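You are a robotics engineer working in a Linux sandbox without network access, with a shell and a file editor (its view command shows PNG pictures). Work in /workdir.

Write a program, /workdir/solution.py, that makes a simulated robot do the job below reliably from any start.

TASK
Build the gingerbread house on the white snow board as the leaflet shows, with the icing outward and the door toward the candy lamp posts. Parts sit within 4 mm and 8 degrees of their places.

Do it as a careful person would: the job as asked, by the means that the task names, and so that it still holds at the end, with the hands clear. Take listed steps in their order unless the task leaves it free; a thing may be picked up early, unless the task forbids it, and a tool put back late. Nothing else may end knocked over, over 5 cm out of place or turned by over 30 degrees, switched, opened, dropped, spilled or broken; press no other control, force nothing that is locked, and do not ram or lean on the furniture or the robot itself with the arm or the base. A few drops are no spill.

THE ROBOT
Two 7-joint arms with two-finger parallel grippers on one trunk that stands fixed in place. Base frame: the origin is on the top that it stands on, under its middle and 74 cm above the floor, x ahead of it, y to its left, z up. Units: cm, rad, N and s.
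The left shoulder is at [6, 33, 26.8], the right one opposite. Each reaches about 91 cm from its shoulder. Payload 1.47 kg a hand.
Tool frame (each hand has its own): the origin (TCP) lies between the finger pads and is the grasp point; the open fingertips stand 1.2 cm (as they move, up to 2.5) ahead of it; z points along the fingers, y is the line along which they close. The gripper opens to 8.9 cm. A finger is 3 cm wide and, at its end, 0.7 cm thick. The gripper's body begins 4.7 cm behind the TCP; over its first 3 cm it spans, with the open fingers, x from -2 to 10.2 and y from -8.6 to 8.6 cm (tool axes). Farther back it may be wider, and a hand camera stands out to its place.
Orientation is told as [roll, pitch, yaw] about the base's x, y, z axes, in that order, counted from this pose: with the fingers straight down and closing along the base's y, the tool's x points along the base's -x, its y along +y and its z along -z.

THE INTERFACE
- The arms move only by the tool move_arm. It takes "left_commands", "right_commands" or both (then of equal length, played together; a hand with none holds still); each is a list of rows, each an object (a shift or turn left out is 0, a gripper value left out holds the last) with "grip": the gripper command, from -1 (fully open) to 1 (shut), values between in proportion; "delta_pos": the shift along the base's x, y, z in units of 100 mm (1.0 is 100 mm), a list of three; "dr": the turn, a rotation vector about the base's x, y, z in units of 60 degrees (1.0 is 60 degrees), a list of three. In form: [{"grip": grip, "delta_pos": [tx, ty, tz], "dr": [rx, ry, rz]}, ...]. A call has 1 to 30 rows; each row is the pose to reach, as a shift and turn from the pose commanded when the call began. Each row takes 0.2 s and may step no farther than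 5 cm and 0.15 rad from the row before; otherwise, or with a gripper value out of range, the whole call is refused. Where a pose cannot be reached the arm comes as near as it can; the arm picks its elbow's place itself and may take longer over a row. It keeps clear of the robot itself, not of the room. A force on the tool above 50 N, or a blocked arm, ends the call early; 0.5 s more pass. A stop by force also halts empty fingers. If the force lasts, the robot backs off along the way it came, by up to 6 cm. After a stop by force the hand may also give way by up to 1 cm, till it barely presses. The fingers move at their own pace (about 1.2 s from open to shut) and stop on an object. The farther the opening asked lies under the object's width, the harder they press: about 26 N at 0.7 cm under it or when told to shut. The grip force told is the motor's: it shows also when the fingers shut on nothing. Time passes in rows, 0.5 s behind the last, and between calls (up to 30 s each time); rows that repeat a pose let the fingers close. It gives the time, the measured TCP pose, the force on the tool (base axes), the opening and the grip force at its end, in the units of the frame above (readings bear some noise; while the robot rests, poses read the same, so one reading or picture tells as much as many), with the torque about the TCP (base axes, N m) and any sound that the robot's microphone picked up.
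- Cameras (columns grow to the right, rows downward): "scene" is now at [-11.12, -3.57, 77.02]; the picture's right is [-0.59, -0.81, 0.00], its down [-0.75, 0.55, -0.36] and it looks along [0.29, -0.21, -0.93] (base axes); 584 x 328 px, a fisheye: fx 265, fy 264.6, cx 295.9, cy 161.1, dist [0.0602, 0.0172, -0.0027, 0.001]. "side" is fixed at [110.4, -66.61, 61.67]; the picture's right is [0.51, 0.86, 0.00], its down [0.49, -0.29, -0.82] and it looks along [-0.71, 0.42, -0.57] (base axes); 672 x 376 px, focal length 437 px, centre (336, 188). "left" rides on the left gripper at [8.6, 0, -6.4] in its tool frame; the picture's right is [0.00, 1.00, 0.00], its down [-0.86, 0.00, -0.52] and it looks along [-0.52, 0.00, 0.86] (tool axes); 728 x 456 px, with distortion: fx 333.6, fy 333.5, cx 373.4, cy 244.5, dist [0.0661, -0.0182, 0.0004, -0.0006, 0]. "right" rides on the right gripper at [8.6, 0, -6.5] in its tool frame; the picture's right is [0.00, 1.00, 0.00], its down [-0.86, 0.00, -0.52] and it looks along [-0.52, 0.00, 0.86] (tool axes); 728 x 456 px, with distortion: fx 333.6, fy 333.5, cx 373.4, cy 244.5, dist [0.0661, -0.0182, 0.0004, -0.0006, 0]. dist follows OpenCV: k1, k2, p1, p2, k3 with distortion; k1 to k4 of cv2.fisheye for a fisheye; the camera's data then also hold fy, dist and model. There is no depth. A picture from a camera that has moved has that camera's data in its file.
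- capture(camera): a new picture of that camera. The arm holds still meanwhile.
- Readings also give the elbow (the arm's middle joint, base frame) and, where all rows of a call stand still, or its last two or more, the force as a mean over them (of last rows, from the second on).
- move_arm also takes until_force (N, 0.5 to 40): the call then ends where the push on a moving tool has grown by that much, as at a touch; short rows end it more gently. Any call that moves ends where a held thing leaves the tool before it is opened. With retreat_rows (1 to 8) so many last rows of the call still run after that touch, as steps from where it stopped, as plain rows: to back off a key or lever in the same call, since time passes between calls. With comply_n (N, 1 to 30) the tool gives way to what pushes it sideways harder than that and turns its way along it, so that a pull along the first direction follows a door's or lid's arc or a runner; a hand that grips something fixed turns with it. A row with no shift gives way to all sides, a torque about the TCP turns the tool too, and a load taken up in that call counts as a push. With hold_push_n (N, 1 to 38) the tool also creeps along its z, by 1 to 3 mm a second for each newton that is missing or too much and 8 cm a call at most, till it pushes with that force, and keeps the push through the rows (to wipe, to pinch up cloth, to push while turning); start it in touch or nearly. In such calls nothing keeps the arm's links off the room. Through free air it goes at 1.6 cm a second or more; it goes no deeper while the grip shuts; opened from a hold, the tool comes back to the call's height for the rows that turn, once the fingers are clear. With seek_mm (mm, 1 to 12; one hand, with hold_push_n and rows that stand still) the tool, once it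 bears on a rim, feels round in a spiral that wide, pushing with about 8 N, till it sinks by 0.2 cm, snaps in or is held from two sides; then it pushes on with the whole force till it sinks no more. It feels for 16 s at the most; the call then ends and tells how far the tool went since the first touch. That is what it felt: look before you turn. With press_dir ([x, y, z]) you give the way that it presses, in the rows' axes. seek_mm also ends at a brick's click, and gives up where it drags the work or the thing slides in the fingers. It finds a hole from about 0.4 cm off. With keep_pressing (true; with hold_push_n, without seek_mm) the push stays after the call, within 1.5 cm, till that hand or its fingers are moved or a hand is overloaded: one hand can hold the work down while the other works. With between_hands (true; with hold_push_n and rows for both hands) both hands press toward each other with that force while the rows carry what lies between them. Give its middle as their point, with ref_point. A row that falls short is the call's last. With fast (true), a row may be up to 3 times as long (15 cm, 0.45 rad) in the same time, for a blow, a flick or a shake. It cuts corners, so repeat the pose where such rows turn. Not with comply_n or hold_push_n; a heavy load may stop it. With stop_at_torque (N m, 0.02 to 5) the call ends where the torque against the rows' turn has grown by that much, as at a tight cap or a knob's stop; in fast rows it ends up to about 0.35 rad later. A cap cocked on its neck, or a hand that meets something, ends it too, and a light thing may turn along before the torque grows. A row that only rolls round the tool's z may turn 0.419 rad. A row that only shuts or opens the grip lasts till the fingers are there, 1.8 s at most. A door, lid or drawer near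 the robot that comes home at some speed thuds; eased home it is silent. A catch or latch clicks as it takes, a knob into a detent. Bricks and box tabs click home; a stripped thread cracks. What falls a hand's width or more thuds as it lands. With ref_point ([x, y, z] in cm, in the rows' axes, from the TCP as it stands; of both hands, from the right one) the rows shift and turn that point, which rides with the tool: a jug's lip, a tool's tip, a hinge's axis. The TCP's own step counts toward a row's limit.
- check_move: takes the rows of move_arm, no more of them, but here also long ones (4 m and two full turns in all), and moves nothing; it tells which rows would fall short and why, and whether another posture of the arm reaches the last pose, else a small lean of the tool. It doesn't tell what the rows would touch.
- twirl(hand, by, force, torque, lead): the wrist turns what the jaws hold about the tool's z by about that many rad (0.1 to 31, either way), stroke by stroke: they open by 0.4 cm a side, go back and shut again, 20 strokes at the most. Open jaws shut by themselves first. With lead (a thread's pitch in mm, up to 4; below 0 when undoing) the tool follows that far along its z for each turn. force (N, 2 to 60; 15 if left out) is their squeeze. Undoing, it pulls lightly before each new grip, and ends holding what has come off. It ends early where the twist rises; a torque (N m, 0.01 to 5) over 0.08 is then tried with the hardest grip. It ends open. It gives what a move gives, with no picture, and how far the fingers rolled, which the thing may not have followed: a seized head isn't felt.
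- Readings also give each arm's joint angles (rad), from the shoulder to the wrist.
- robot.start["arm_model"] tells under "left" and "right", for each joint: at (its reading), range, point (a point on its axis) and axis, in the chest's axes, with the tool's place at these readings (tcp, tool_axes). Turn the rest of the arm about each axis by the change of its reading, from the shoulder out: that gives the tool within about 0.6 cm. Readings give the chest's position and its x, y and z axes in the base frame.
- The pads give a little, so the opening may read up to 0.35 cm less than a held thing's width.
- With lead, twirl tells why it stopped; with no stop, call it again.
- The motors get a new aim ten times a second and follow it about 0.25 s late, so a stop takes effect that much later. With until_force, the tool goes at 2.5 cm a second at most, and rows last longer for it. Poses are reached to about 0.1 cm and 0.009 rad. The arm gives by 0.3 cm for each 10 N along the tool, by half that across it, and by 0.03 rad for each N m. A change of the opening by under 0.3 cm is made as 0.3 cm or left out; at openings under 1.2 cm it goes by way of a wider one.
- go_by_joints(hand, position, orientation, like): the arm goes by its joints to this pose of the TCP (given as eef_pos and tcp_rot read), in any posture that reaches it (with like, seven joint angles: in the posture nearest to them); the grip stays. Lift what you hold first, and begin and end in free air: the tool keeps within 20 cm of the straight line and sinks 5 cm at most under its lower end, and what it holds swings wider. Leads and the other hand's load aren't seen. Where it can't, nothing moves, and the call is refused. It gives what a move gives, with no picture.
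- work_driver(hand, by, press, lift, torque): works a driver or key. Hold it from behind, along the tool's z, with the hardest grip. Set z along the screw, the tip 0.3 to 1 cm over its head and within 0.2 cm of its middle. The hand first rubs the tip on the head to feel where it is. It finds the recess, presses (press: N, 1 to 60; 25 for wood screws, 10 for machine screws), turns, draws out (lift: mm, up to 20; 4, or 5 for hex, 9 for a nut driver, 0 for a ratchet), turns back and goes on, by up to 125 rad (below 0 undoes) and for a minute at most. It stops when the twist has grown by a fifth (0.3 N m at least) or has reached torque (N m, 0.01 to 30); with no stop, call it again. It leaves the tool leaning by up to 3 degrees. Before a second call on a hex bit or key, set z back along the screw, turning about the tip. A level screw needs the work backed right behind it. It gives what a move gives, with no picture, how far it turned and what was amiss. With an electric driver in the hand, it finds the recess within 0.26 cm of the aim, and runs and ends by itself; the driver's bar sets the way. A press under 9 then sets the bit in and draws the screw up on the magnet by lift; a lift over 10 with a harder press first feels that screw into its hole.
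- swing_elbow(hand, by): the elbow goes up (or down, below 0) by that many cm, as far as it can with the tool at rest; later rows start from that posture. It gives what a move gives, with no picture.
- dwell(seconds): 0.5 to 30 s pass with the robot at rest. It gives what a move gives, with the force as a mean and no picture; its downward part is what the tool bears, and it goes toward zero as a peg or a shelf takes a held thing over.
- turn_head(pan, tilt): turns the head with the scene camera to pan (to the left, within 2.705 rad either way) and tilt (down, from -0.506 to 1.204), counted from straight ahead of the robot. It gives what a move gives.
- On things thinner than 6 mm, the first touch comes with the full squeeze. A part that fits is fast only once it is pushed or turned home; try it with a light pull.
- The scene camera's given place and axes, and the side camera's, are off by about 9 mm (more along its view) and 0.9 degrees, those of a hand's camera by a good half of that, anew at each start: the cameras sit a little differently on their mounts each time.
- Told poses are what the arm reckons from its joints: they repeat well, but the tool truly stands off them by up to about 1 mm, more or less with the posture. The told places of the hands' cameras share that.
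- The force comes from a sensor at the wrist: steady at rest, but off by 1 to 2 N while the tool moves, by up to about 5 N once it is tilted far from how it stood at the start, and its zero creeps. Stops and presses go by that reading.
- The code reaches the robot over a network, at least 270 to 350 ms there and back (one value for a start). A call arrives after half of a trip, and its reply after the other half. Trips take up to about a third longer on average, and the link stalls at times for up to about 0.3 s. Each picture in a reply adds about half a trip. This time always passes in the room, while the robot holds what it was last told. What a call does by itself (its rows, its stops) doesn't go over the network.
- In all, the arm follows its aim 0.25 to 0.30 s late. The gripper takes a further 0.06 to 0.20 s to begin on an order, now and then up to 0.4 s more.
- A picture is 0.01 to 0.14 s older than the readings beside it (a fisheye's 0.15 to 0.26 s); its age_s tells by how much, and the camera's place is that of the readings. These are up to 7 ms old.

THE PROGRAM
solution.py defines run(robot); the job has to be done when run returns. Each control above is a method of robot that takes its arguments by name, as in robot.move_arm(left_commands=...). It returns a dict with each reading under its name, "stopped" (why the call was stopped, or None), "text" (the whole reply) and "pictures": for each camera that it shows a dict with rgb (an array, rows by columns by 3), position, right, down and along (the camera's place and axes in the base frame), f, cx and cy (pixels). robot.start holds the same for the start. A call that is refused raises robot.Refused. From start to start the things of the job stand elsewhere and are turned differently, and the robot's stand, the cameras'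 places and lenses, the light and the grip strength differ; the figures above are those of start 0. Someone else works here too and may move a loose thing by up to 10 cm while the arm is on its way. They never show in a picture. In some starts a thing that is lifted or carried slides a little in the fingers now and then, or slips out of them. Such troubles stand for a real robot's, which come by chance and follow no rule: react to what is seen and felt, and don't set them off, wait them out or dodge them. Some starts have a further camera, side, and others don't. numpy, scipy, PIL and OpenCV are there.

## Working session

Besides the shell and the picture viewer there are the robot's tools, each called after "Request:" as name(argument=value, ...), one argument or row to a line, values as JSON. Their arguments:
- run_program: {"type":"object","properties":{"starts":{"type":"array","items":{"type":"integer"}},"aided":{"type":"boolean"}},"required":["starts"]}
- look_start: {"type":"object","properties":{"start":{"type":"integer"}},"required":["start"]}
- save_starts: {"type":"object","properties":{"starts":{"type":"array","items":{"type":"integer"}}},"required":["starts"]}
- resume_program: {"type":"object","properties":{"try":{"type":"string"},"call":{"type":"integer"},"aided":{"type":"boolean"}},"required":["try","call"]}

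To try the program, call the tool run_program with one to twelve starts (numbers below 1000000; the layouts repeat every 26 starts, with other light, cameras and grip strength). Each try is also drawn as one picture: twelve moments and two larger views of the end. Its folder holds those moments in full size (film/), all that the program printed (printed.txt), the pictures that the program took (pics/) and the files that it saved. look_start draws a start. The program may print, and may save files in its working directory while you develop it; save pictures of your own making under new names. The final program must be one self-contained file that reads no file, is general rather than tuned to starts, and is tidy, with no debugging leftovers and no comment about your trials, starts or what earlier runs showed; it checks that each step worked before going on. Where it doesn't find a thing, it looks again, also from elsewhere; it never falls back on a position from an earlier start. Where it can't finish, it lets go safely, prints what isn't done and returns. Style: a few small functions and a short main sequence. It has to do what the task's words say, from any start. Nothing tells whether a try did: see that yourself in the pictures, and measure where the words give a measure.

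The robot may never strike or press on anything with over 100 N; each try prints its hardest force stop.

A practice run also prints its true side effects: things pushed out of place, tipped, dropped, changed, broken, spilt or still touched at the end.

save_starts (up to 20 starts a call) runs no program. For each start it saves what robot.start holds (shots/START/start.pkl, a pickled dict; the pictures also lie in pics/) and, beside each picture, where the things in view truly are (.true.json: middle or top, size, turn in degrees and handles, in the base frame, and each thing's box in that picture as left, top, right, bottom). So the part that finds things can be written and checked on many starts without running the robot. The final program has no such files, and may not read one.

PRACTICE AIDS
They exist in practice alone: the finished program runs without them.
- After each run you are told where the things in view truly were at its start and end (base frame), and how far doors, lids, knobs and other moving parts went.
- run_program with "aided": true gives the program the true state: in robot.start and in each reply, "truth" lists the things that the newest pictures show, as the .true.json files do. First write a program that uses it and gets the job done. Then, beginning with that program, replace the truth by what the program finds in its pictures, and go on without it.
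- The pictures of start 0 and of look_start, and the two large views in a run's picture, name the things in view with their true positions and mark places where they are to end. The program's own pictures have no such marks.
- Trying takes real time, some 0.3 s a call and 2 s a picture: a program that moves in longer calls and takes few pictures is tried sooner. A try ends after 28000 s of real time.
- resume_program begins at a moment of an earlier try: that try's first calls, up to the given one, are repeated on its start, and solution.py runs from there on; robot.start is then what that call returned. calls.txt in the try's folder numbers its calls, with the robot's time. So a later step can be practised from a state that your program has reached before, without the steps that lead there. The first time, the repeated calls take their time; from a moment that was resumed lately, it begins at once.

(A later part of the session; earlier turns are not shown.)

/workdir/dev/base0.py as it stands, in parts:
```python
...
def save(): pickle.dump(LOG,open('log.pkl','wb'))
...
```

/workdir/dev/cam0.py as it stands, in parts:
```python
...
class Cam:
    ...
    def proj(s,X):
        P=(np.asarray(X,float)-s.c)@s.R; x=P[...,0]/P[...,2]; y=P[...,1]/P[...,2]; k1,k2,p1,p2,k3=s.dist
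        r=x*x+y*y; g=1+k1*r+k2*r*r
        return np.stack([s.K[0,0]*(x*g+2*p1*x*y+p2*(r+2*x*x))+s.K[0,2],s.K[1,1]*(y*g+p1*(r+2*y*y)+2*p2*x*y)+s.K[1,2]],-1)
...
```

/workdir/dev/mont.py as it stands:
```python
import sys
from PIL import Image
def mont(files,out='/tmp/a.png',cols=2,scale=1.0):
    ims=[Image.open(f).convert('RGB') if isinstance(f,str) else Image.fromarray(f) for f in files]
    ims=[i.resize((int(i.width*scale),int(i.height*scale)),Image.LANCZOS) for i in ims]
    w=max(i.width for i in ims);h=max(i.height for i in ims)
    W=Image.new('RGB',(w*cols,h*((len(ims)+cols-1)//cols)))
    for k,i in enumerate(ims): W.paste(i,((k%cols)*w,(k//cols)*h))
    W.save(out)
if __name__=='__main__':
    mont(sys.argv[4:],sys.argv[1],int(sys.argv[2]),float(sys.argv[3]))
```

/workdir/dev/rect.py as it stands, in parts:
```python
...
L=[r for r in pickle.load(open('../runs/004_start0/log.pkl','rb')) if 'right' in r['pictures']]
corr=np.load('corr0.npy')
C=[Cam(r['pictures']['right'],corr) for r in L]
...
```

Request:
run_program(
  starts=[0,221,229,223,215,227,216,226,218,209],
  aided=true,
)

```text
start 0: the program ran to its end; ended at 79 s after 46 calls; force stops 0; side effects: none; picture: runs/009_start0/film.png
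truly, at the start (base frame, cm): white snow board middle [50.2, -19.8, 1.2], turned -14.0 degrees; gingerbread window gable middle [23.5, -6.8, 6.5], turned 0.0 degrees; gingerbread door gable middle [23.5, -12.4, 6.5], turned 0.0 degrees; gingerbread side wall middle [23.5, -18.0, 4.2], turned 0.0 degrees; gingerbread side wall middle [23.5, -23.6, 4.2], turned 0.0 degrees; gingerbread roof middle [75.9, -10.2, 2.3], turned 86.0 degrees; gingerbread roof middle [75.2, -21.7, 2.3], turned 86.0 degrees; peppermint ridge stick middle [74.6, -30.7, 2.3], turned 86.0 degrees; candy lamp post middle [22.4, -33.2, 2.8], turned -145.0 degrees; candy lamp post middle [34.7, -24.9, 1.1], turned 130.0 degrees; iced fir cookie middle [23.5, -29.2, 4.4], turned 0.0 degrees; gingerbread leaflet middle [50.8, 10.9, 13.3], turned 5.0 degrees; gingerbread rack middle [23.5, -18.0, 1.2], turned 0.0 degrees
truly, at the end (base frame, cm): white snow board middle [50.2, -19.8, 1.2], turned -14.0 degrees; gingerbread window gable middle [23.5, -6.8, 6.5], turned 0.0 degrees; gingerbread door gable middle [23.5, -12.4, 6.5], turned 0.0 degrees; gingerbread side wall middle [23.5, -18.0, 4.2], turned 0.0 degrees; gingerbread side wall middle [23.5, -23.6, 4.2], turned 0.0 degrees; gingerbread roof middle [75.9, -10.2, 2.3], turned 86.0 degrees; gingerbread roof middle [75.2, -21.7, 2.3], turned 86.0 degrees; peppermint ridge stick middle [74.6, -30.7, 2.3], turned 86.0 degrees; candy lamp post middle [22.4, -33.2, 2.8], turned -145.0 degrees; candy lamp post middle [34.7, -24.9, 1.1], turned 130.0 degrees; iced fir cookie middle [23.5, -29.2, 4.4], turned 0.0 degrees; gingerbread leaflet middle [50.8, 10.9, 13.3], turned 5.0 degrees; gingerbread rack middle [23.5, -18.0, 1.2], turned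 0.0 degrees; roof board middle [75.3, -19.5, 1.1], turned -4.0 degrees

start 221: the program ran to its end; ended at 50 s after 29 calls; force stops 0; side effects: none; picture: runs/009_start221/film.png
truly, at the start (base frame, cm): white snow board middle [47.8, -17.4, 1.2], turned -2.0 degrees; gingerbread window gable middle [23.5, -6.8, 6.5], turned 0.0 degrees; gingerbread door gable middle [23.5, -12.4, 6.5], turned 0.0 degrees; gingerbread side wall middle [23.5, -18.0, 4.2], turned 0.0 degrees; gingerbread side wall middle [23.5, -23.6, 4.2], turned 0.0 degrees; gingerbread roof middle [77.5, -1.1, 1.9], turned 94.0 degrees; gingerbread roof middle [72.5, -20.2, 2.3], turned 90.0 degrees; peppermint ridge stick middle [72.5, -29.2, 2.3], turned 90.0 degrees; candy lamp post middle [15.7, -21.5, 3.8], turned -105.0 degrees; candy lamp post middle [34.7, -18.2, 1.4], turned 119.0 degrees; iced fir cookie middle [23.5, -29.2, 4.4], turned 0.0 degrees; gingerbread leaflet middle [46.5, 10.3, 13.3], turned 1.0 degrees; gingerbread rack middle [23.5, -18.0, 1.2], turned 0.0 degrees
truly, at the end (base frame, cm): white snow board middle [47.8, -17.4, 1.2], turned -2.0 degrees; gingerbread window gable middle [23.5, -6.8, 6.5], turned 0.0 degrees; gingerbread door gable middle [23.5, -12.4, 6.5], turned 0.0 degrees; gingerbread side wall middle [23.5, -18.0, 4.2], turned 0.0 degrees; gingerbread side wall middle [23.5, -23.6, 4.2], turned 0.0 degrees; gingerbread roof middle [77.5, -1.1, 1.9], turned 94.0 degrees; gingerbread roof middle [72.5, -20.2, 2.3], turned 90.0 degrees; peppermint ridge stick middle [72.5, -29.2, 2.3], turned 90.0 degrees; candy lamp post middle [15.7, -21.5, 3.8], turned -105.0 degrees; candy lamp post middle [34.7, -18.2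, 1.4], turned 119.0 degrees; iced fir cookie middle [23.5, -29.2, 4.4], turned 0.0 degrees; gingerbread rack middle [23.5, -18.0, 1.2], turned 0.0 degrees; gingerbread leaflet middle [46.5, 10.3, 13.3], turned 1.0 degrees; roof board middle [72.5, -18.0, 1.1], turned 0.0 degrees

start 229: the program ran to its end; ended at 51 s after 29 calls; force stops 0; side effects: none; picture: runs/009_start229/film.png
truly, at the start (base frame, cm): white snow board middle [48.7, -24.9, 1.2], turned 2.0 degrees; gingerbread window gable middle [23.8, -7.6, 6.5], turned 0.0 degrees; gingerbread door gable middle [23.8, -13.2, 6.5], turned 0.0 degrees; gingerbread side wall middle [23.8, -18.8, 4.2], turned 0.0 degrees; gingerbread side wall middle [23.8, -24.4, 4.2], turned 0.0 degrees; gingerbread roof middle [80.7, -4.7, 2.3], turned -152.0 degrees; gingerbread roof middle [72.5, -20.2, 2.3], turned 90.0 degrees; peppermint ridge stick middle [72.5, -29.2, 2.3], turned 90.0 degrees; candy lamp post middle [21.7, -33.1, 2.8], turned 126.0 degrees; candy lamp post middle [32.2, -19.0, 3.8], turned 72.0 degrees; iced fir cookie middle [23.8, -30.0, 4.4], turned 0.0 degrees; gingerbread leaflet middle [40.5, 11.1, 13.3], turned 0.0 degrees; roof board middle [72.5, -18.0, 1.1], turned 0.0 degrees; gingerbread rack middle [23.8, -18.8, 1.2], turned 0.0 degrees
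truly, at the end (base frame, cm): white snow board middle [48.7, -24.9, 1.2], turned 2.0 degrees; gingerbread window gable middle [23.8, -7.6, 6.5], turned 0.0 degrees; gingerbread door gable middle [23.8, -13.2, 6.5], turned 0.0 degrees; gingerbread side wall middle [23.8, -18.8, 4.2], turned 0.0 degrees; gingerbread side wall middle [23.8, -24.4, 4.2], turned 0.0 degrees; gingerbread roof middle [80.7, -4.7, 2.3], turned -152.0 degrees; gingerbread roof middle [72.5, -20.2, 2.3], turned 90.0 degrees; peppermint ridge stick middle [72.5, -29.2, 2.3], turned 90.0 degrees; candy lamp post middle [21.7, -33.1, 2.8], turned 126.0 degrees; candy lamp post middle [32.2, -19.0, 3.8], turned 72.0 degrees; iced fir cookie middle [23.8, -30.0, 4.4], turned 0.0 degrees; gingerbread rack middle [23.8, -18.8, 1.2], turned 0.0 degrees; gingerbread leaflet middle [40.5, 11.1, 13.3], turned 0.0 degrees; roof board middle [72.5, -18.0, 1.1], turned 0.0 degrees

start 223: the program ran to its end; ended at 53 s after 29 calls; force stops 0; side effects: none; picture: runs/009_start223/film.png
truly, at the start (base frame, cm): white snow board middle [49.3, -17.2, 1.2], turned 18.0 degrees; gingerbread window gable middle [23.5, -6.8, 6.5], turned 0.0 degrees; gingerbread door gable middle [23.5, -12.4, 6.5], turned 0.0 degrees; gingerbread side wall middle [23.5, -18.0, 4.2], turned 0.0 degrees; gingerbread side wall middle [23.5, -23.6, 4.2], turned 0.0 degrees; gingerbread roof middle [76.0, -10.3, 2.3], turned 85.0 degrees; gingerbread roof middle [75.0, -21.9, 2.3], turned 85.0 degrees; peppermint ridge stick middle [74.3, -30.8, 2.3], turned 85.0 degrees; candy lamp post middle [12.2, -23.9, 0.7], turned -88.0 degrees; candy lamp post middle [34.8, -23.0, 0.7], turned -97.0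 degrees; iced fir cookie middle [23.5, -29.2, 4.4], turned 0.0 degrees; gingerbread leaflet middle [42.7, 11.2, 13.3], turned 6.0 degrees; gingerbread rack middle [23.5, -18.0, 1.2], turned 0.0 degrees
truly, at the end (base frame, cm): white snow board middle [49.3, -17.2, 1.2], turned 18.0 degrees; gingerbread window gable middle [23.5, -6.8, 6.5], turned 0.0 degrees; gingerbread door gable middle [23.5, -12.4, 6.5], turned 0.0 degrees; gingerbread side wall middle [23.5, -18.0, 4.2], turned 0.0 degrees; gingerbread side wall middle [23.5, -23.6, 4.2], turned 0.0 degrees; gingerbread roof middle [76.0, -10.3, 2.3], turned 85.0 degrees; gingerbread roof middle [75.0, -21.9, 2.3], turned 85.0 degrees; peppermint ridge stick middle [74.3, -30.8, 2.3], turned 85.0 degrees; candy lamp post middle [12.2, -23.9, 0.7], turned -88.0 degrees; candy lamp post middle [34.8, -23.0, 0.7], turned -97.0 degrees; iced fir cookie middle [23.5, -29.2, 4.4], turned 0.0 degrees; gingerbread rack middle [23.5, -18.0, 1.2], turned 0.0 degrees; gingerbread leaflet middle [42.7, 11.2, 13.3], turned 6.0 degrees; roof board middle [75.2, -19.7, 1.1], turned -5.0 degrees

start 215: the program ran to its end; ended at 53 s after 29 calls; force stops 0; side effects: none; picture: runs/009_start215/film.png
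truly, at the start (base frame, cm): white snow board middle [50.4, -18.7, 1.2], turned -3.0 degrees; gingerbread window gable middle [23.5, -6.8, 6.5], turned 0.0 degrees; gingerbread door gable middle [23.5, -12.4, 6.5], turned 0.0 degrees; gingerbread side wall middle [23.5, -18.0, 4.2], turned 0.0 degrees; gingerbread side wall middle [23.5, -23.6, 4.2], turned 0.0 degrees; gingerbread roof middle [72.5, -8.6, 2.3], turned 90.0 degrees; gingerbread roof middle [72.5, -20.2, 2.3], turned 90.0 degrees; peppermint ridge stick middle [72.5, -29.2, 2.3], turned 90.0 degrees; candy lamp post middle [20.5, -26.3, 3.8], turned -19.0 degrees; candy lamp post middle [32.7, -24.8, 2.8], turned -23.0 degrees; iced fir cookie middle [23.5, -29.2, 4.4], turned 0.0 degrees; gingerbread leaflet middle [38.7, 11.5, 13.3], turned 9.0 degrees; gingerbread rack middle [23.5, -18.0, 1.2], turned 0.0 degrees
truly, at the end (base frame, cm): white snow board middle [50.4, -18.7, 1.2], turned -3.0 degrees; gingerbread window gable middle [23.5, -6.8, 6.5], turned 0.0 degrees; gingerbread door gable middle [23.5, -12.4, 6.5], turned 0.0 degrees; gingerbread side wall middle [23.5, -18.0, 4.2], turned 0.0 degrees; gingerbread side wall middle [23.5, -23.6, 4.2], turned 0.0 degrees; gingerbread roof middle [72.5, -8.6, 2.3], turned 90.0 degrees; gingerbread roof middle [72.5, -20.2, 2.3], turned 90.0 degrees; peppermint ridge stick middle [72.5, -29.2, 2.3], turned 90.0 degrees; candy lamp post middle [20.5, -26.3, 3.8], turned -19.0 degrees; candy lamp post middle [32.7, -24.8, 2.8], turned -23.0 degrees; iced fir cookie middle [23.5, -29.2, 4.4], turned 0.0 degrees; gingerbread rack middle [23.5, -18.0, 1.2], turned 0.0 degrees; gingerbread leaflet middle [38.7, 11.5, 13.3], turned 9.0 degrees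; roof board middle [72.5, -18.0, 1.1], turned 0.0 degrees

start 227: the program ran to its end; ended at 55 s after 29 calls; force stops 0; side effects: none; picture: runs/009_start227/film.png
truly, at the start (base frame, cm): white snow board middle [47.7, -23.8, 1.2], turned 2.0 degrees; gingerbread window gable middle [25.0, -7.6, 6.5], turned -4.0 degrees; gingerbread door gable middle [24.6, -13.2, 6.5], turned -4.0 degrees; gingerbread side wall middle [24.3, -18.8, 4.2], turned -4.0 degrees; gingerbread side wall middle [23.9, -24.4, 4.2], turned -4.0 degrees; gingerbread roof middle [72.5, -8.6, 2.3], turned 90.0 degrees; gingerbread roof middle [72.5, -20.2, 2.3], turned 90.0 degrees; peppermint ridge stick middle [72.5, -29.2, 2.3], turned 90.0 degrees; candy lamp post middle [17.4, -20.9, 3.8], turned 114.0 degrees; candy lamp post middle [28.5, -21.9, 3.8], turned 145.0 degrees; iced fir cookie middle [23.5, -30.0, 4.4], turned -4.0 degrees; gingerbread leaflet middle [41.7, 11.9, 13.3], turned 13.0 degrees; gingerbread rack middle [24.3, -18.8, 1.2], turned -4.0 degrees
truly, at the end (base frame, cm): white snow board middle [47.7, -23.8, 1.2], turned 2.0 degrees; gingerbread window gable middle [25.0, -7.6, 6.5], turned -4.0 degrees; gingerbread door gable middle [24.6, -13.2, 6.5], turned -4.0 degrees; gingerbread side wall middle [24.3, -18.8, 4.2], turned -4.0 degrees; gingerbread side wall middle [23.9, -24.4, 4.2], turned -4.0 degrees; gingerbread roof middle [72.5, -8.6, 2.3], turned 90.0 degrees; gingerbread roof middle [72.5, -20.2, 2.3], turned 90.0 degrees; peppermint ridge stick middle [72.5, -29.2, 2.3], turned 90.0 degrees; candy lamp post middle [17.4, -20.9, 3.8], turned 114.0 degrees; candy lamp post middle [28.5, -21.9, 3.8],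 turned 145.0 degrees; iced fir cookie middle [23.5, -30.0, 4.4], turned -4.0 degrees; gingerbread rack middle [24.3, -18.8, 1.2], turned -4.0 degrees; gingerbread leaflet middle [41.7, 11.9, 13.3], turned 13.0 degrees; roof board middle [72.5, -18.0, 1.1], turned 0.0 degrees

start 216: the program ran to its end; ended at 51 s after 29 calls; force stops 0; side effects: none; picture: runs/009_start216/film.png
truly, at the start (base frame, cm): white snow board middle [47.9, -19.1, 1.2], turned -13.0 degrees; gingerbread window gable middle [23.5, -6.8, 6.5], turned 0.0 degrees; gingerbread door gable middle [23.5, -12.4, 6.5], turned 0.0 degrees; gingerbread side wall middle [23.5, -18.0, 4.2], turned 0.0 degrees; gingerbread side wall middle [23.5, -23.6, 4.2], turned 0.0 degrees; gingerbread roof middle [75.0, -10.0, 2.3], turned 91.0 degrees; gingerbread roof middle [75.2, -21.6, 2.3], turned 91.0 degrees; peppermint ridge stick middle [75.4, -30.6, 2.3], turned 91.0 degrees; candy lamp post middle [17.6, -31.3, 3.8], turned -10.0 degrees; candy lamp post middle [29.5, -26.3, 3.8], turned -106.0 degrees; iced fir cookie middle [23.5, -29.2, 4.4], turned 0.0 degrees; gingerbread leaflet middle [47.6, 12.2, 13.3], turned 1.0 degrees; gingerbread rack middle [23.5, -18.0, 1.2], turned 0.0 degrees; roof board middle [75.2, -19.4, 1.1], turned 1.0 degrees
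truly, at the end (base frame, cm): white snow board middle [47.9, -19.1, 1.2], turned -13.0 degrees; gingerbread window gable middle [23.5, -6.8, 6.5], turned 0.0 degrees; gingerbread door gable middle [23.5, -12.4, 6.5], turned 0.0 degrees; gingerbread side wall middle [23.5, -18.0, 4.2], turned 0.0 degrees; gingerbread side wall middle [23.5, -23.6, 4.2], turned 0.0 degrees; gingerbread roof middle [75.0, -10.0, 2.3], turned 91.0 degrees; gingerbread roof middle [75.2, -21.6, 2.3], turned 91.0 degrees; peppermint ridge stick middle [75.4, -30.6, 2.3], turned 91.0 degrees; candy lamp post middle [17.6, -31.3, 3.8], turned -10.0 degrees; candy lamp post middle [29.5, -26.3, 3.8], turned -106.0 degrees; iced fir cookie middle [23.5, -29.2, 4.4], turned 0.0 degrees; gingerbread rack middle [23.5, -18.0, 1.2], turned 0.0 degrees; gingerbread leaflet middle [47.6, 12.2, 13.3], turned 1.0 degrees; roof board middle [75.2, -19.4, 1.1], turned 1.0 degrees

start 226: the program ran to its end; ended at 49 s after 29 calls; force stops 0; side effects: none; picture: runs/009_start226/film.png
truly, at the start (base frame, cm): white snow board middle [47.8, -19.9, 1.2], turned 7.0 degrees; gingerbread window gable middle [23.6, -6.7, 6.5], turned 1.0 degrees; gingerbread door gable middle [23.7, -12.3, 6.5], turned 1.0 degrees; gingerbread side wall middle [23.7, -17.8, 4.2], turned 1.0 degrees; gingerbread side wall middle [23.8, -23.4, 4.2], turned 1.0 degrees; gingerbread roof middle [73.7, -9.3, 2.3], turned 90.0 degrees; gingerbread roof middle [73.8, -20.9, 2.3], turned 90.0 degrees; peppermint ridge stick middle [73.9, -29.9, 2.3], turned 90.0 degrees; candy lamp post middle [19.7, -33.3, 2.8], turned 72.0 degrees; candy lamp post middle [31.5, -23.4, 3.8], turned 117.0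 degrees; iced fir cookie middle [23.9, -29.0, 4.4], turned 1.0 degrees; gingerbread leaflet middle [48.7, 10.0, 13.3], turned -4.0 degrees; gingerbread rack middle [23.7, -17.8, 1.2], turned 1.0 degrees; roof board middle [73.8, -18.7, 1.1], turned 0.0 degrees
truly, at the end (base frame, cm): white snow board middle [47.8, -19.9, 1.2], turned 7.0 degrees; gingerbread window gable middle [23.6, -6.7, 6.5], turned 1.0 degrees; gingerbread door gable middle [23.7, -12.3, 6.5], turned 1.0 degrees; gingerbread side wall middle [23.7, -17.8, 4.2], turned 1.0 degrees; gingerbread side wall middle [23.8, -23.4, 4.2], turned 1.0 degrees; gingerbread roof middle [73.7, -9.3, 2.3], turned 90.0 degrees; gingerbread roof middle [73.8, -20.9, 2.3], turned 90.0 degrees; peppermint ridge stick middle [73.9, -29.9, 2.3], turned 90.0 degrees; candy lamp post middle [19.7, -33.3, 2.8], turned 72.0 degrees; candy lamp post middle [31.5, -23.4, 3.8], turned 117.0 degrees; iced fir cookie middle [23.9, -29.0, 4.4], turned 1.0 degrees; gingerbread rack middle [23.7, -17.8, 1.2], turned 1.0 degrees; gingerbread leaflet middle [48.7, 10.0, 13.3], turned -4.0 degrees; roof board middle [73.8, -18.7, 1.1], turned 0.0 degrees

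start 218: the program ran to its end; ended at 51 s after 29 calls; force stops 0; side effects: none; picture: runs/009_start218/film.png
truly, at the start (base frame, cm): white snow board middle [49.9, -20.2, 1.2], turned -9.0 degrees; gingerbread window gable middle [23.5, -6.8, 6.5], turned 0.0 degrees; gingerbread door gable middle [23.5, -12.4, 6.5], turned 0.0 degrees; gingerbread side wall middle [23.5, -18.0, 4.2], turned 0.0 degrees; gingerbread side wall middle [23.5, -23.6, 4.2], turned 0.0 degrees; gingerbread roof middle [76.1, -10.1, 2.3], turned 85.0 degrees; gingerbread roof middle [75.2, -21.6, 2.3], turned 85.0 degrees; peppermint ridge stick middle [74.4, -30.6, 2.3], turned 85.0 degrees; candy lamp post middle [17.7, -15.2, 3.8], turned -60.0 degrees; candy lamp post middle [34.7, -26.8, 1.2], turned 83.0 degrees; iced fir cookie middle [23.5, -29.2, 4.4], turned 0.0 degrees; gingerbread leaflet middle [42.0, 10.0, 13.3], turned 6.0 degrees; gingerbread rack middle [23.5, -18.0, 1.2], turned 0.0 degrees; roof board middle [75.3, -19.4, 1.1], turned -5.0 degrees
truly, at the end (base frame, cm): white snow board middle [49.9, -20.2, 1.2], turned -9.0 degrees; gingerbread window gable middle [23.5, -6.8, 6.5], turned 0.0 degrees; gingerbread door gable middle [23.5, -12.4, 6.5], turned 0.0 degrees; gingerbread side wall middle [23.5, -18.0, 4.2], turned 0.0 degrees; gingerbread side wall middle [23.5, -23.6, 4.2], turned 0.0 degrees; gingerbread roof middle [76.1, -10.1, 2.3], turned 85.0 degrees; gingerbread roof middle [75.2, -21.6, 2.3], turned 85.0 degrees; peppermint ridge stick middle [74.4, -30.6, 2.3], turned 85.0 degrees; candy lamp post middle [17.7, -15.2, 3.8], turned -60.0 degrees; candy lamp post middle [34.7, -26.8, 1.2], turned 83.0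 degrees; iced fir cookie middle [23.5, -29.2, 4.4], turned 0.0 degrees; gingerbread rack middle [23.5, -18.0, 1.2], turned 0.0 degrees; gingerbread leaflet middle [42.0, 10.0, 13.3], turned 6.0 degrees; roof board middle [75.3, -19.4, 1.1], turned -5.0 degrees

start 209: the program ran to its end; ended at 51 s after 29 calls; force stops 0; side effects: none; picture: runs/009_start209/film.png
truly, at the start (base frame, cm): white snow board middle [50.2, -21.2, 1.2], turned -2.0 degrees; gingerbread window gable middle [23.5, -6.8, 6.5], turned 0.0 degrees; gingerbread door gable middle [23.5, -12.4, 6.5], turned 0.0 degrees; gingerbread side wall middle [23.5, -18.0, 4.2], turned 0.0 degrees; gingerbread side wall middle [23.5, -23.6, 4.2], turned 0.0 degrees; gingerbread roof middle [72.5, -8.6, 2.3], turned 90.0 degrees; gingerbread roof middle [72.5, -20.2, 2.3], turned 90.0 degrees; peppermint ridge stick middle [72.5, -29.2, 2.3], turned 90.0 degrees; candy lamp post middle [11.4, -24.1, 2.8], turned 49.0 degrees; candy lamp post middle [29.6, -26.6, 3.8], turned 14.0 degrees; iced fir cookie middle [23.5, -29.2, 4.4], turned 0.0 degrees; gingerbread leaflet middle [42.4, 11.7, 13.3], turned 2.0 degrees; gingerbread rack middle [23.5, -18.0, 1.2], turned 0.0 degrees
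truly, at the end (base frame, cm): white snow board middle [50.2, -21.2, 1.2], turned -2.0 degrees; gingerbread window gable middle [23.5, -6.8, 6.5], turned 0.0 degrees; gingerbread door gable middle [23.5, -12.4, 6.5], turned 0.0 degrees; gingerbread side wall middle [23.5, -18.0, 4.2], turned 0.0 degrees; gingerbread side wall middle [23.5, -23.6, 4.2], turned 0.0 degrees; gingerbread roof middle [72.5, -8.6, 2.3], turned 90.0 degrees; gingerbread roof middle [72.5, -20.2, 2.3], turned 90.0 degrees; peppermint ridge stick middle [72.5, -29.2, 2.3], turned 90.0 degrees; candy lamp post middle [11.4, -24.1, 2.8], turned 49.0 degrees; candy lamp post middle [29.6, -26.6, 3.8], turned 14.0 degrees; iced fir cookie middle [23.5, -29.2, 4.4], turned 0.0 degrees; gingerbread rack middle [23.5, -18.0, 1.2], turned 0.0 degrees; gingerbread leaflet middle [42.4, 11.7, 13.3], turned 2.0 degrees; roof board middle [72.5, -18.0, 1.1], turned 0.0 degrees
```

```bash
cd /workdir; ls runs/009_start221 runs/009_start221/film runs/009_start221/pics; grep -h "right go" runs/009_start221/out.txt | cut -c1-150; python3 - <<'E'
import pickle,sys
sys.path.insert(0,'dev')
from mont import mont
L=pickle.load(open('runs/009_start0/log.pkl','rb'))
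H=[r['pictures']['right']['rgb'][:,164:584] for r in L if r['tag']=='hand']
mont([H[i] for i in (0,1,2,3,5)],'/tmp/b.png',3)
E
```

```text
runs/009_start221:
calls.txt
film
film.png
log.pkl
out.txt
pics
printed.txt
solution.py

runs/009_start221/film:
00_0s.png
01_6s.png
02_11s.png
03_11s.png
04_17s.png
05_24s.png
06_31s.png
07_37s.png
08_43s.png
09_43s.png
10_50s.png
11_50s.png

runs/009_start221/pics:
000_left.json
000_left.png
000_right.json
000_right.png
000_scene.json
000_scene.png
000_side.json
000_side.png
008_right.json
008_right.png
010_right.json
010_right.png
013_right.json
013_right.png
015_right.json
015_right.png
018_right.json
018_right.png
020_right.json
020_right.png
023_right.json
023_right.png
024_side.json
024_side.png
028_right.json
028_right.png
030_right.json
030_right.png
033_right.json
033_right.png
035_right.json
035_right.png
right go [ 41.58 -44.9   35.  ] err [-0.03 -0.08  0.03] [0. 0. 0.] None [-1.112, -0.447, 0.611, 2.032, 0.253, 1.487, 2.573] [0.2, -0.1, -0.1] 6.2
right go [ 67.53 -19.78  29.36] err [-0.   -0.02  0.01] [0.002 0.001 0.005] None [0.262, 0.768, 0.016, 0.731, -0.152, 1.744, 2.171] [0.8, 0.6, 0.0] 11
right go [ 50.62 -22.52  20.05] err [ 0.02 -0.02  0.03] [-0.005 -0.001 -0.003] None [0.23, 0.01, 0.079, 2.112, -0.206, 1.054, 1.813] [0.7, -0.1, 0.5] 
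right go [ 30.51 -25.75  24.24] err [ 0.   -0.02 -0.06] [ 0.008 -0.002  0.   ] None [0.323, -0.794, -0.033, 2.651, -0.017, 1.281, 1.176] [0.5, 0.4, 0.
right go [ 21.29 -19.8   26.04] err [-0.02  0.01  0.06] [-0.005 -0.005 -0.003] None [0.826, -1.311, 0.028, 2.852, -0.105, 1.37, 0.499] [0.4, -0.2, -0.
right go [ 51.23 -18.78  18.36] err [ 0.04  0.01 -0.  ] [-0.     0.002  0.005] None [0.698, -0.094, -0.38, 2.358, -0.122, 0.616, 0.227] [0.4, -0.6, 0.
right go [ 42.75 -16.76  21.91] err [-0.05  0.02  0.06] [ 0.003 -0.001 -0.006] None [0.915, -0.333, -0.534, 2.389, -0.023, 0.942, -0.981] [0.1, -0.1, 
right go [ 68.61 -11.18  27.96] err [-0.03 -0.04 -0.03] [-0.01   0.002  0.005] None [0.41, 0.892, -0.499, 0.635, 0.632, 1.731, -1.772] [-0.3, 0.5, 0.1
right go [ 45 -22  25] err [ 0.05  0.01 -0.04] [-0.    -0.011 -0.006] None [1.068, -0.319, -0.716, 2.222, -0.23, 1.162, 0.127] [0.5, -0.2, -0.1] 35.2
right go [ 38.15 -16.42  15.4 ] err [-0.09 -0.06 -0.07] [-0.003  0.006  0.007] None [1.108, -0.316, -0.62, 2.532, -0.236, 0.888, 0.18] [0.4, -0.3, -0.
right go [ 37.47 -18.83  13.69] err [0.08 0.08 0.11] [ 0.001 -0.003 -0.004] None [0.965, -0.332, -0.541, 2.611, -0.232, 0.829, 0.831] [0.8, -0.1, 0.0]
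right go [ 18.2  -18.53  17.8 ] err [ 0.03 -0.07 -0.05] [-0.003 -0.     0.004] None [1.206, -1.141, -0.305, 2.95, -0.286, 1.328, 0.274] [0.9, 0.5, 0.0
right go [ 18.5  -21.01  16.09] err [0.02 0.11 0.04] [-0.002  0.002 -0.004] None [0.976, -1.208, -0.202, 3.028, -0.195, 1.319, 0.784] [0.6, 0.3, -0.2]
right go [ 45 -30  32] err [-0.05 -0.12 -0.03] [ 0.     0.002 -0.002] None [0.447, -0.316, -0.316, 2.082, -0.098, 1.365, 1.737] [0.7, 0.0, -0.5] 49.9
```

View /tmp/b.png

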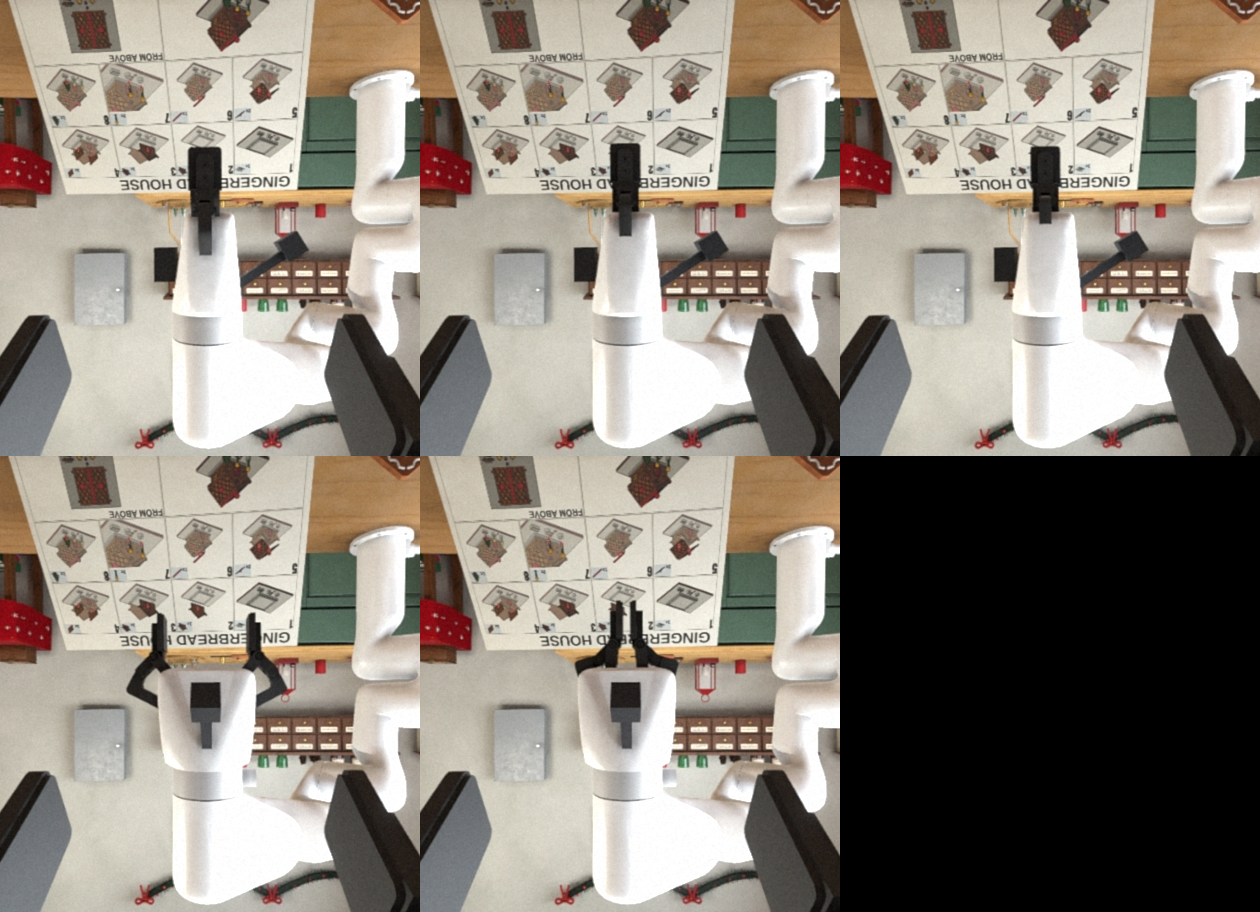

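```bash
cd /workdir/dev; python3 - <<'E'
from cam0 import *
from mont import mont
L=[r for r in pickle.load(open('../runs/009_start0/log.pkl','rb')) if r['tag']=='hand']
corr=np.load('corr0.npy'); out=[]
for i,ax in ((2,0),(3,1),(4,1),(5,1)):
    r=L[i]; c=Cam(r['pictures']['right'],corr); p,R=r['left']
    s=26; a,z=np.meshgrid(np.arange(-9,13 if ax==0 else 9,1/s),np.arange(-20,4,1/s))
    X=p+a[...,None]*R[:,ax]+z[...,None]*R[:,2]
    uv=c.proj(X).astype(np.float32); im=cv2.remap(c.rgb,uv[...,0],uv[...,1],cv2.INTER_CUBIC)
    im=(255*(im/255.)**.7).astype(np.uint8)
    for v in range(-8,13,2):
        cv2.line(im,(int((v+9)*s),0),(int((v+9)*s),999),(0,160,255),1); cv2.putText(im,str(v),(int((v+9)*s)+2,12),0,.45,(255,0,0),1)
    for v in range(-20,4,2):
        cv2.line(im,(0,int((v+20)*s)),(999,int((v+20)*s)),(0,160,255),1); cv2.putText(im,str(v),(2,int((v+20)*s)-2),0,.45,(255,0,0),1)
    out.append(im); print(r['lw'])
from PIL import Image
Image.fromarray(np.hstack(out)).save('/tmp/b.png')
E
```

```text
0.65
8.89
2.48
0.72
```

View /tmp/b.png

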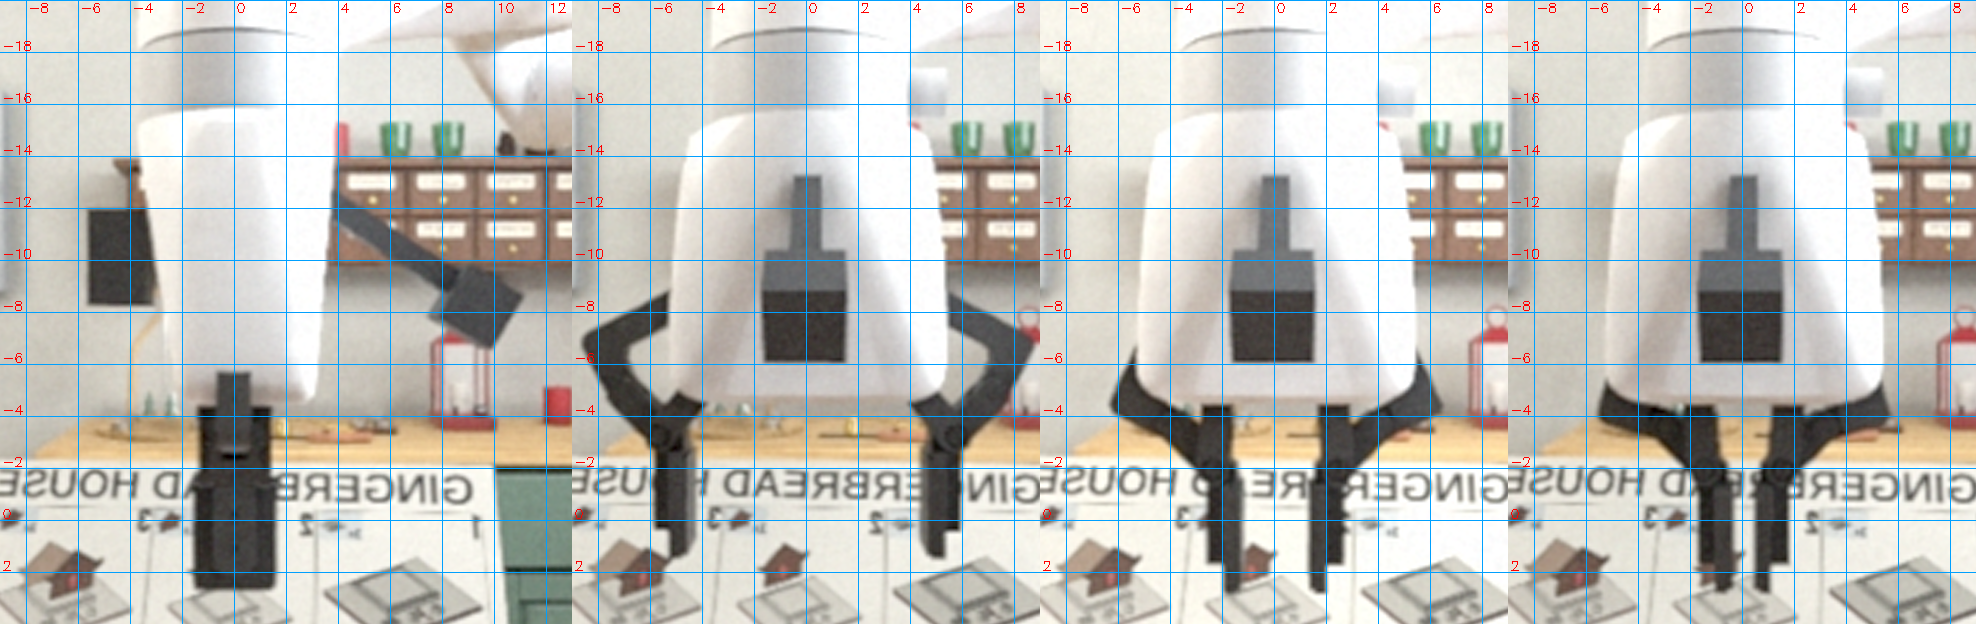

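```bash
cd /workdir/dev; python3 - <<'E'
from cam0 import *
import glob
# colour statistics at known surface points, using the practice truth
def Rz(d): return Rot.from_euler('z',d,degrees=True).as_matrix()
pts={'white':('snow',[[0,2.5,1.2],[-9,0,0],[9,3,0],[-8,-7,0]])}
for f in sorted(glob.glob('../runs/009*/log.pkl'))+sorted(glob.glob('../runs/007*/log.pkl')):
    L=[r for r in pickle.load(open(f,'rb')) if 'right' in r['pictures']][:7 if '009' in f else 3]
    s=f[8:20]+' '
    for r in L[1:]:
        c=Cam(r['pictures']['right']); b=[t for t in r['truth'] if 'snow' in t['name']]
        if not b: continue
        b=b[0]; X=np.array([[0,2.5,1.2]])@Rz(b['yaw']).T+b['centre']; u,v=c.proj(X)[0].astype(int)
        if 10<u<718 and 10<v<300: s+=str(c.rgb[v-5:v+5,u-5:u+5].reshape(-1,3).mean(0).round().astype(int))
        u,v=c.proj(np.array([b['centre'][0]+2,-35.5,0])).astype(int)
        if 10<u<718 and 10<v<300: s+='t'+str(c.rgb[v-5:v+5,u-5:u+5].reshape(-1,3).mean(0).round().astype(int))
    print(s)
E
```

```text
009_start0/l [254 254 254]t[172 129  83][243 247 246][254 254 254]t[175 131  82][246 252 252][254 254 254]
009_start209 [236 239 233]t[161 120  76][255 255 255][239 243 237]t[159 118  73][238 242 237][236 240 235]
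009_start215 [223 227 224]t[148 111  71][221 224 222][242 246 243]t[161 121  79][243 248 247][232 236 233]
009_start216 [250 247 240]t[166 121  77][244 242 234][243 241 234]t[160 116  72][254 254 249][254 254 250]
009_start218 [237 236 230]t[158 116  71][216 216 210][232 232 225]t[155 114  70][244 245 241][232 232 227]
009_start221 t[159 117  75][241 239 233][236 234 228]t[157 116  74][229 228 223][233 231 226]
009_start223 t[166 126  81][255 255 255][254 254 254]t[177 133  83][254 254 254][245 253 251]
009_start226 [221 219 213]t[147 108  69][250 249 242][242 240 234]t[155 113  71][250 248 242][229 227 221]
009_start227 [209 214 211]t[138 105  67][218 223 220][206 211 208]t[122  91  58][217 223 219][212 217 215]
009_start229 [254 250 240]t[198 181 168][254 254 254][251 240 230]t[161 130 102][254 254 254][254 254 251]
007_start100 [209 210 205]t[137 102  67][221 222 216]
007_start101 [234 235 232]t[160 117  74][223 223 220]
007_start102 [208 212 208]t[134 100  64][196 199 196]
007_start103 [215 222 221]t[139 106  69][217 223 221]
007_start104 [233 226 219]t[157 111  69][227 220 212]
007_start105 [217 217 208]t[141 104  63][225 225 214]
007_start106 [255 249 243]t[167 119  76][239 231 224]
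007_start107 [219 221 218]t[138 101  61][212 215 209]
007_start108 [203 207 204]t[128  96  60][196 199 196]
007_start109 [255 255 255]t[178 145  97][250 255 255]
007_start110 [248 254 250]t[217 222 216]
007_start111 [232 239 241]t[148 112  72][214 220 221]
```

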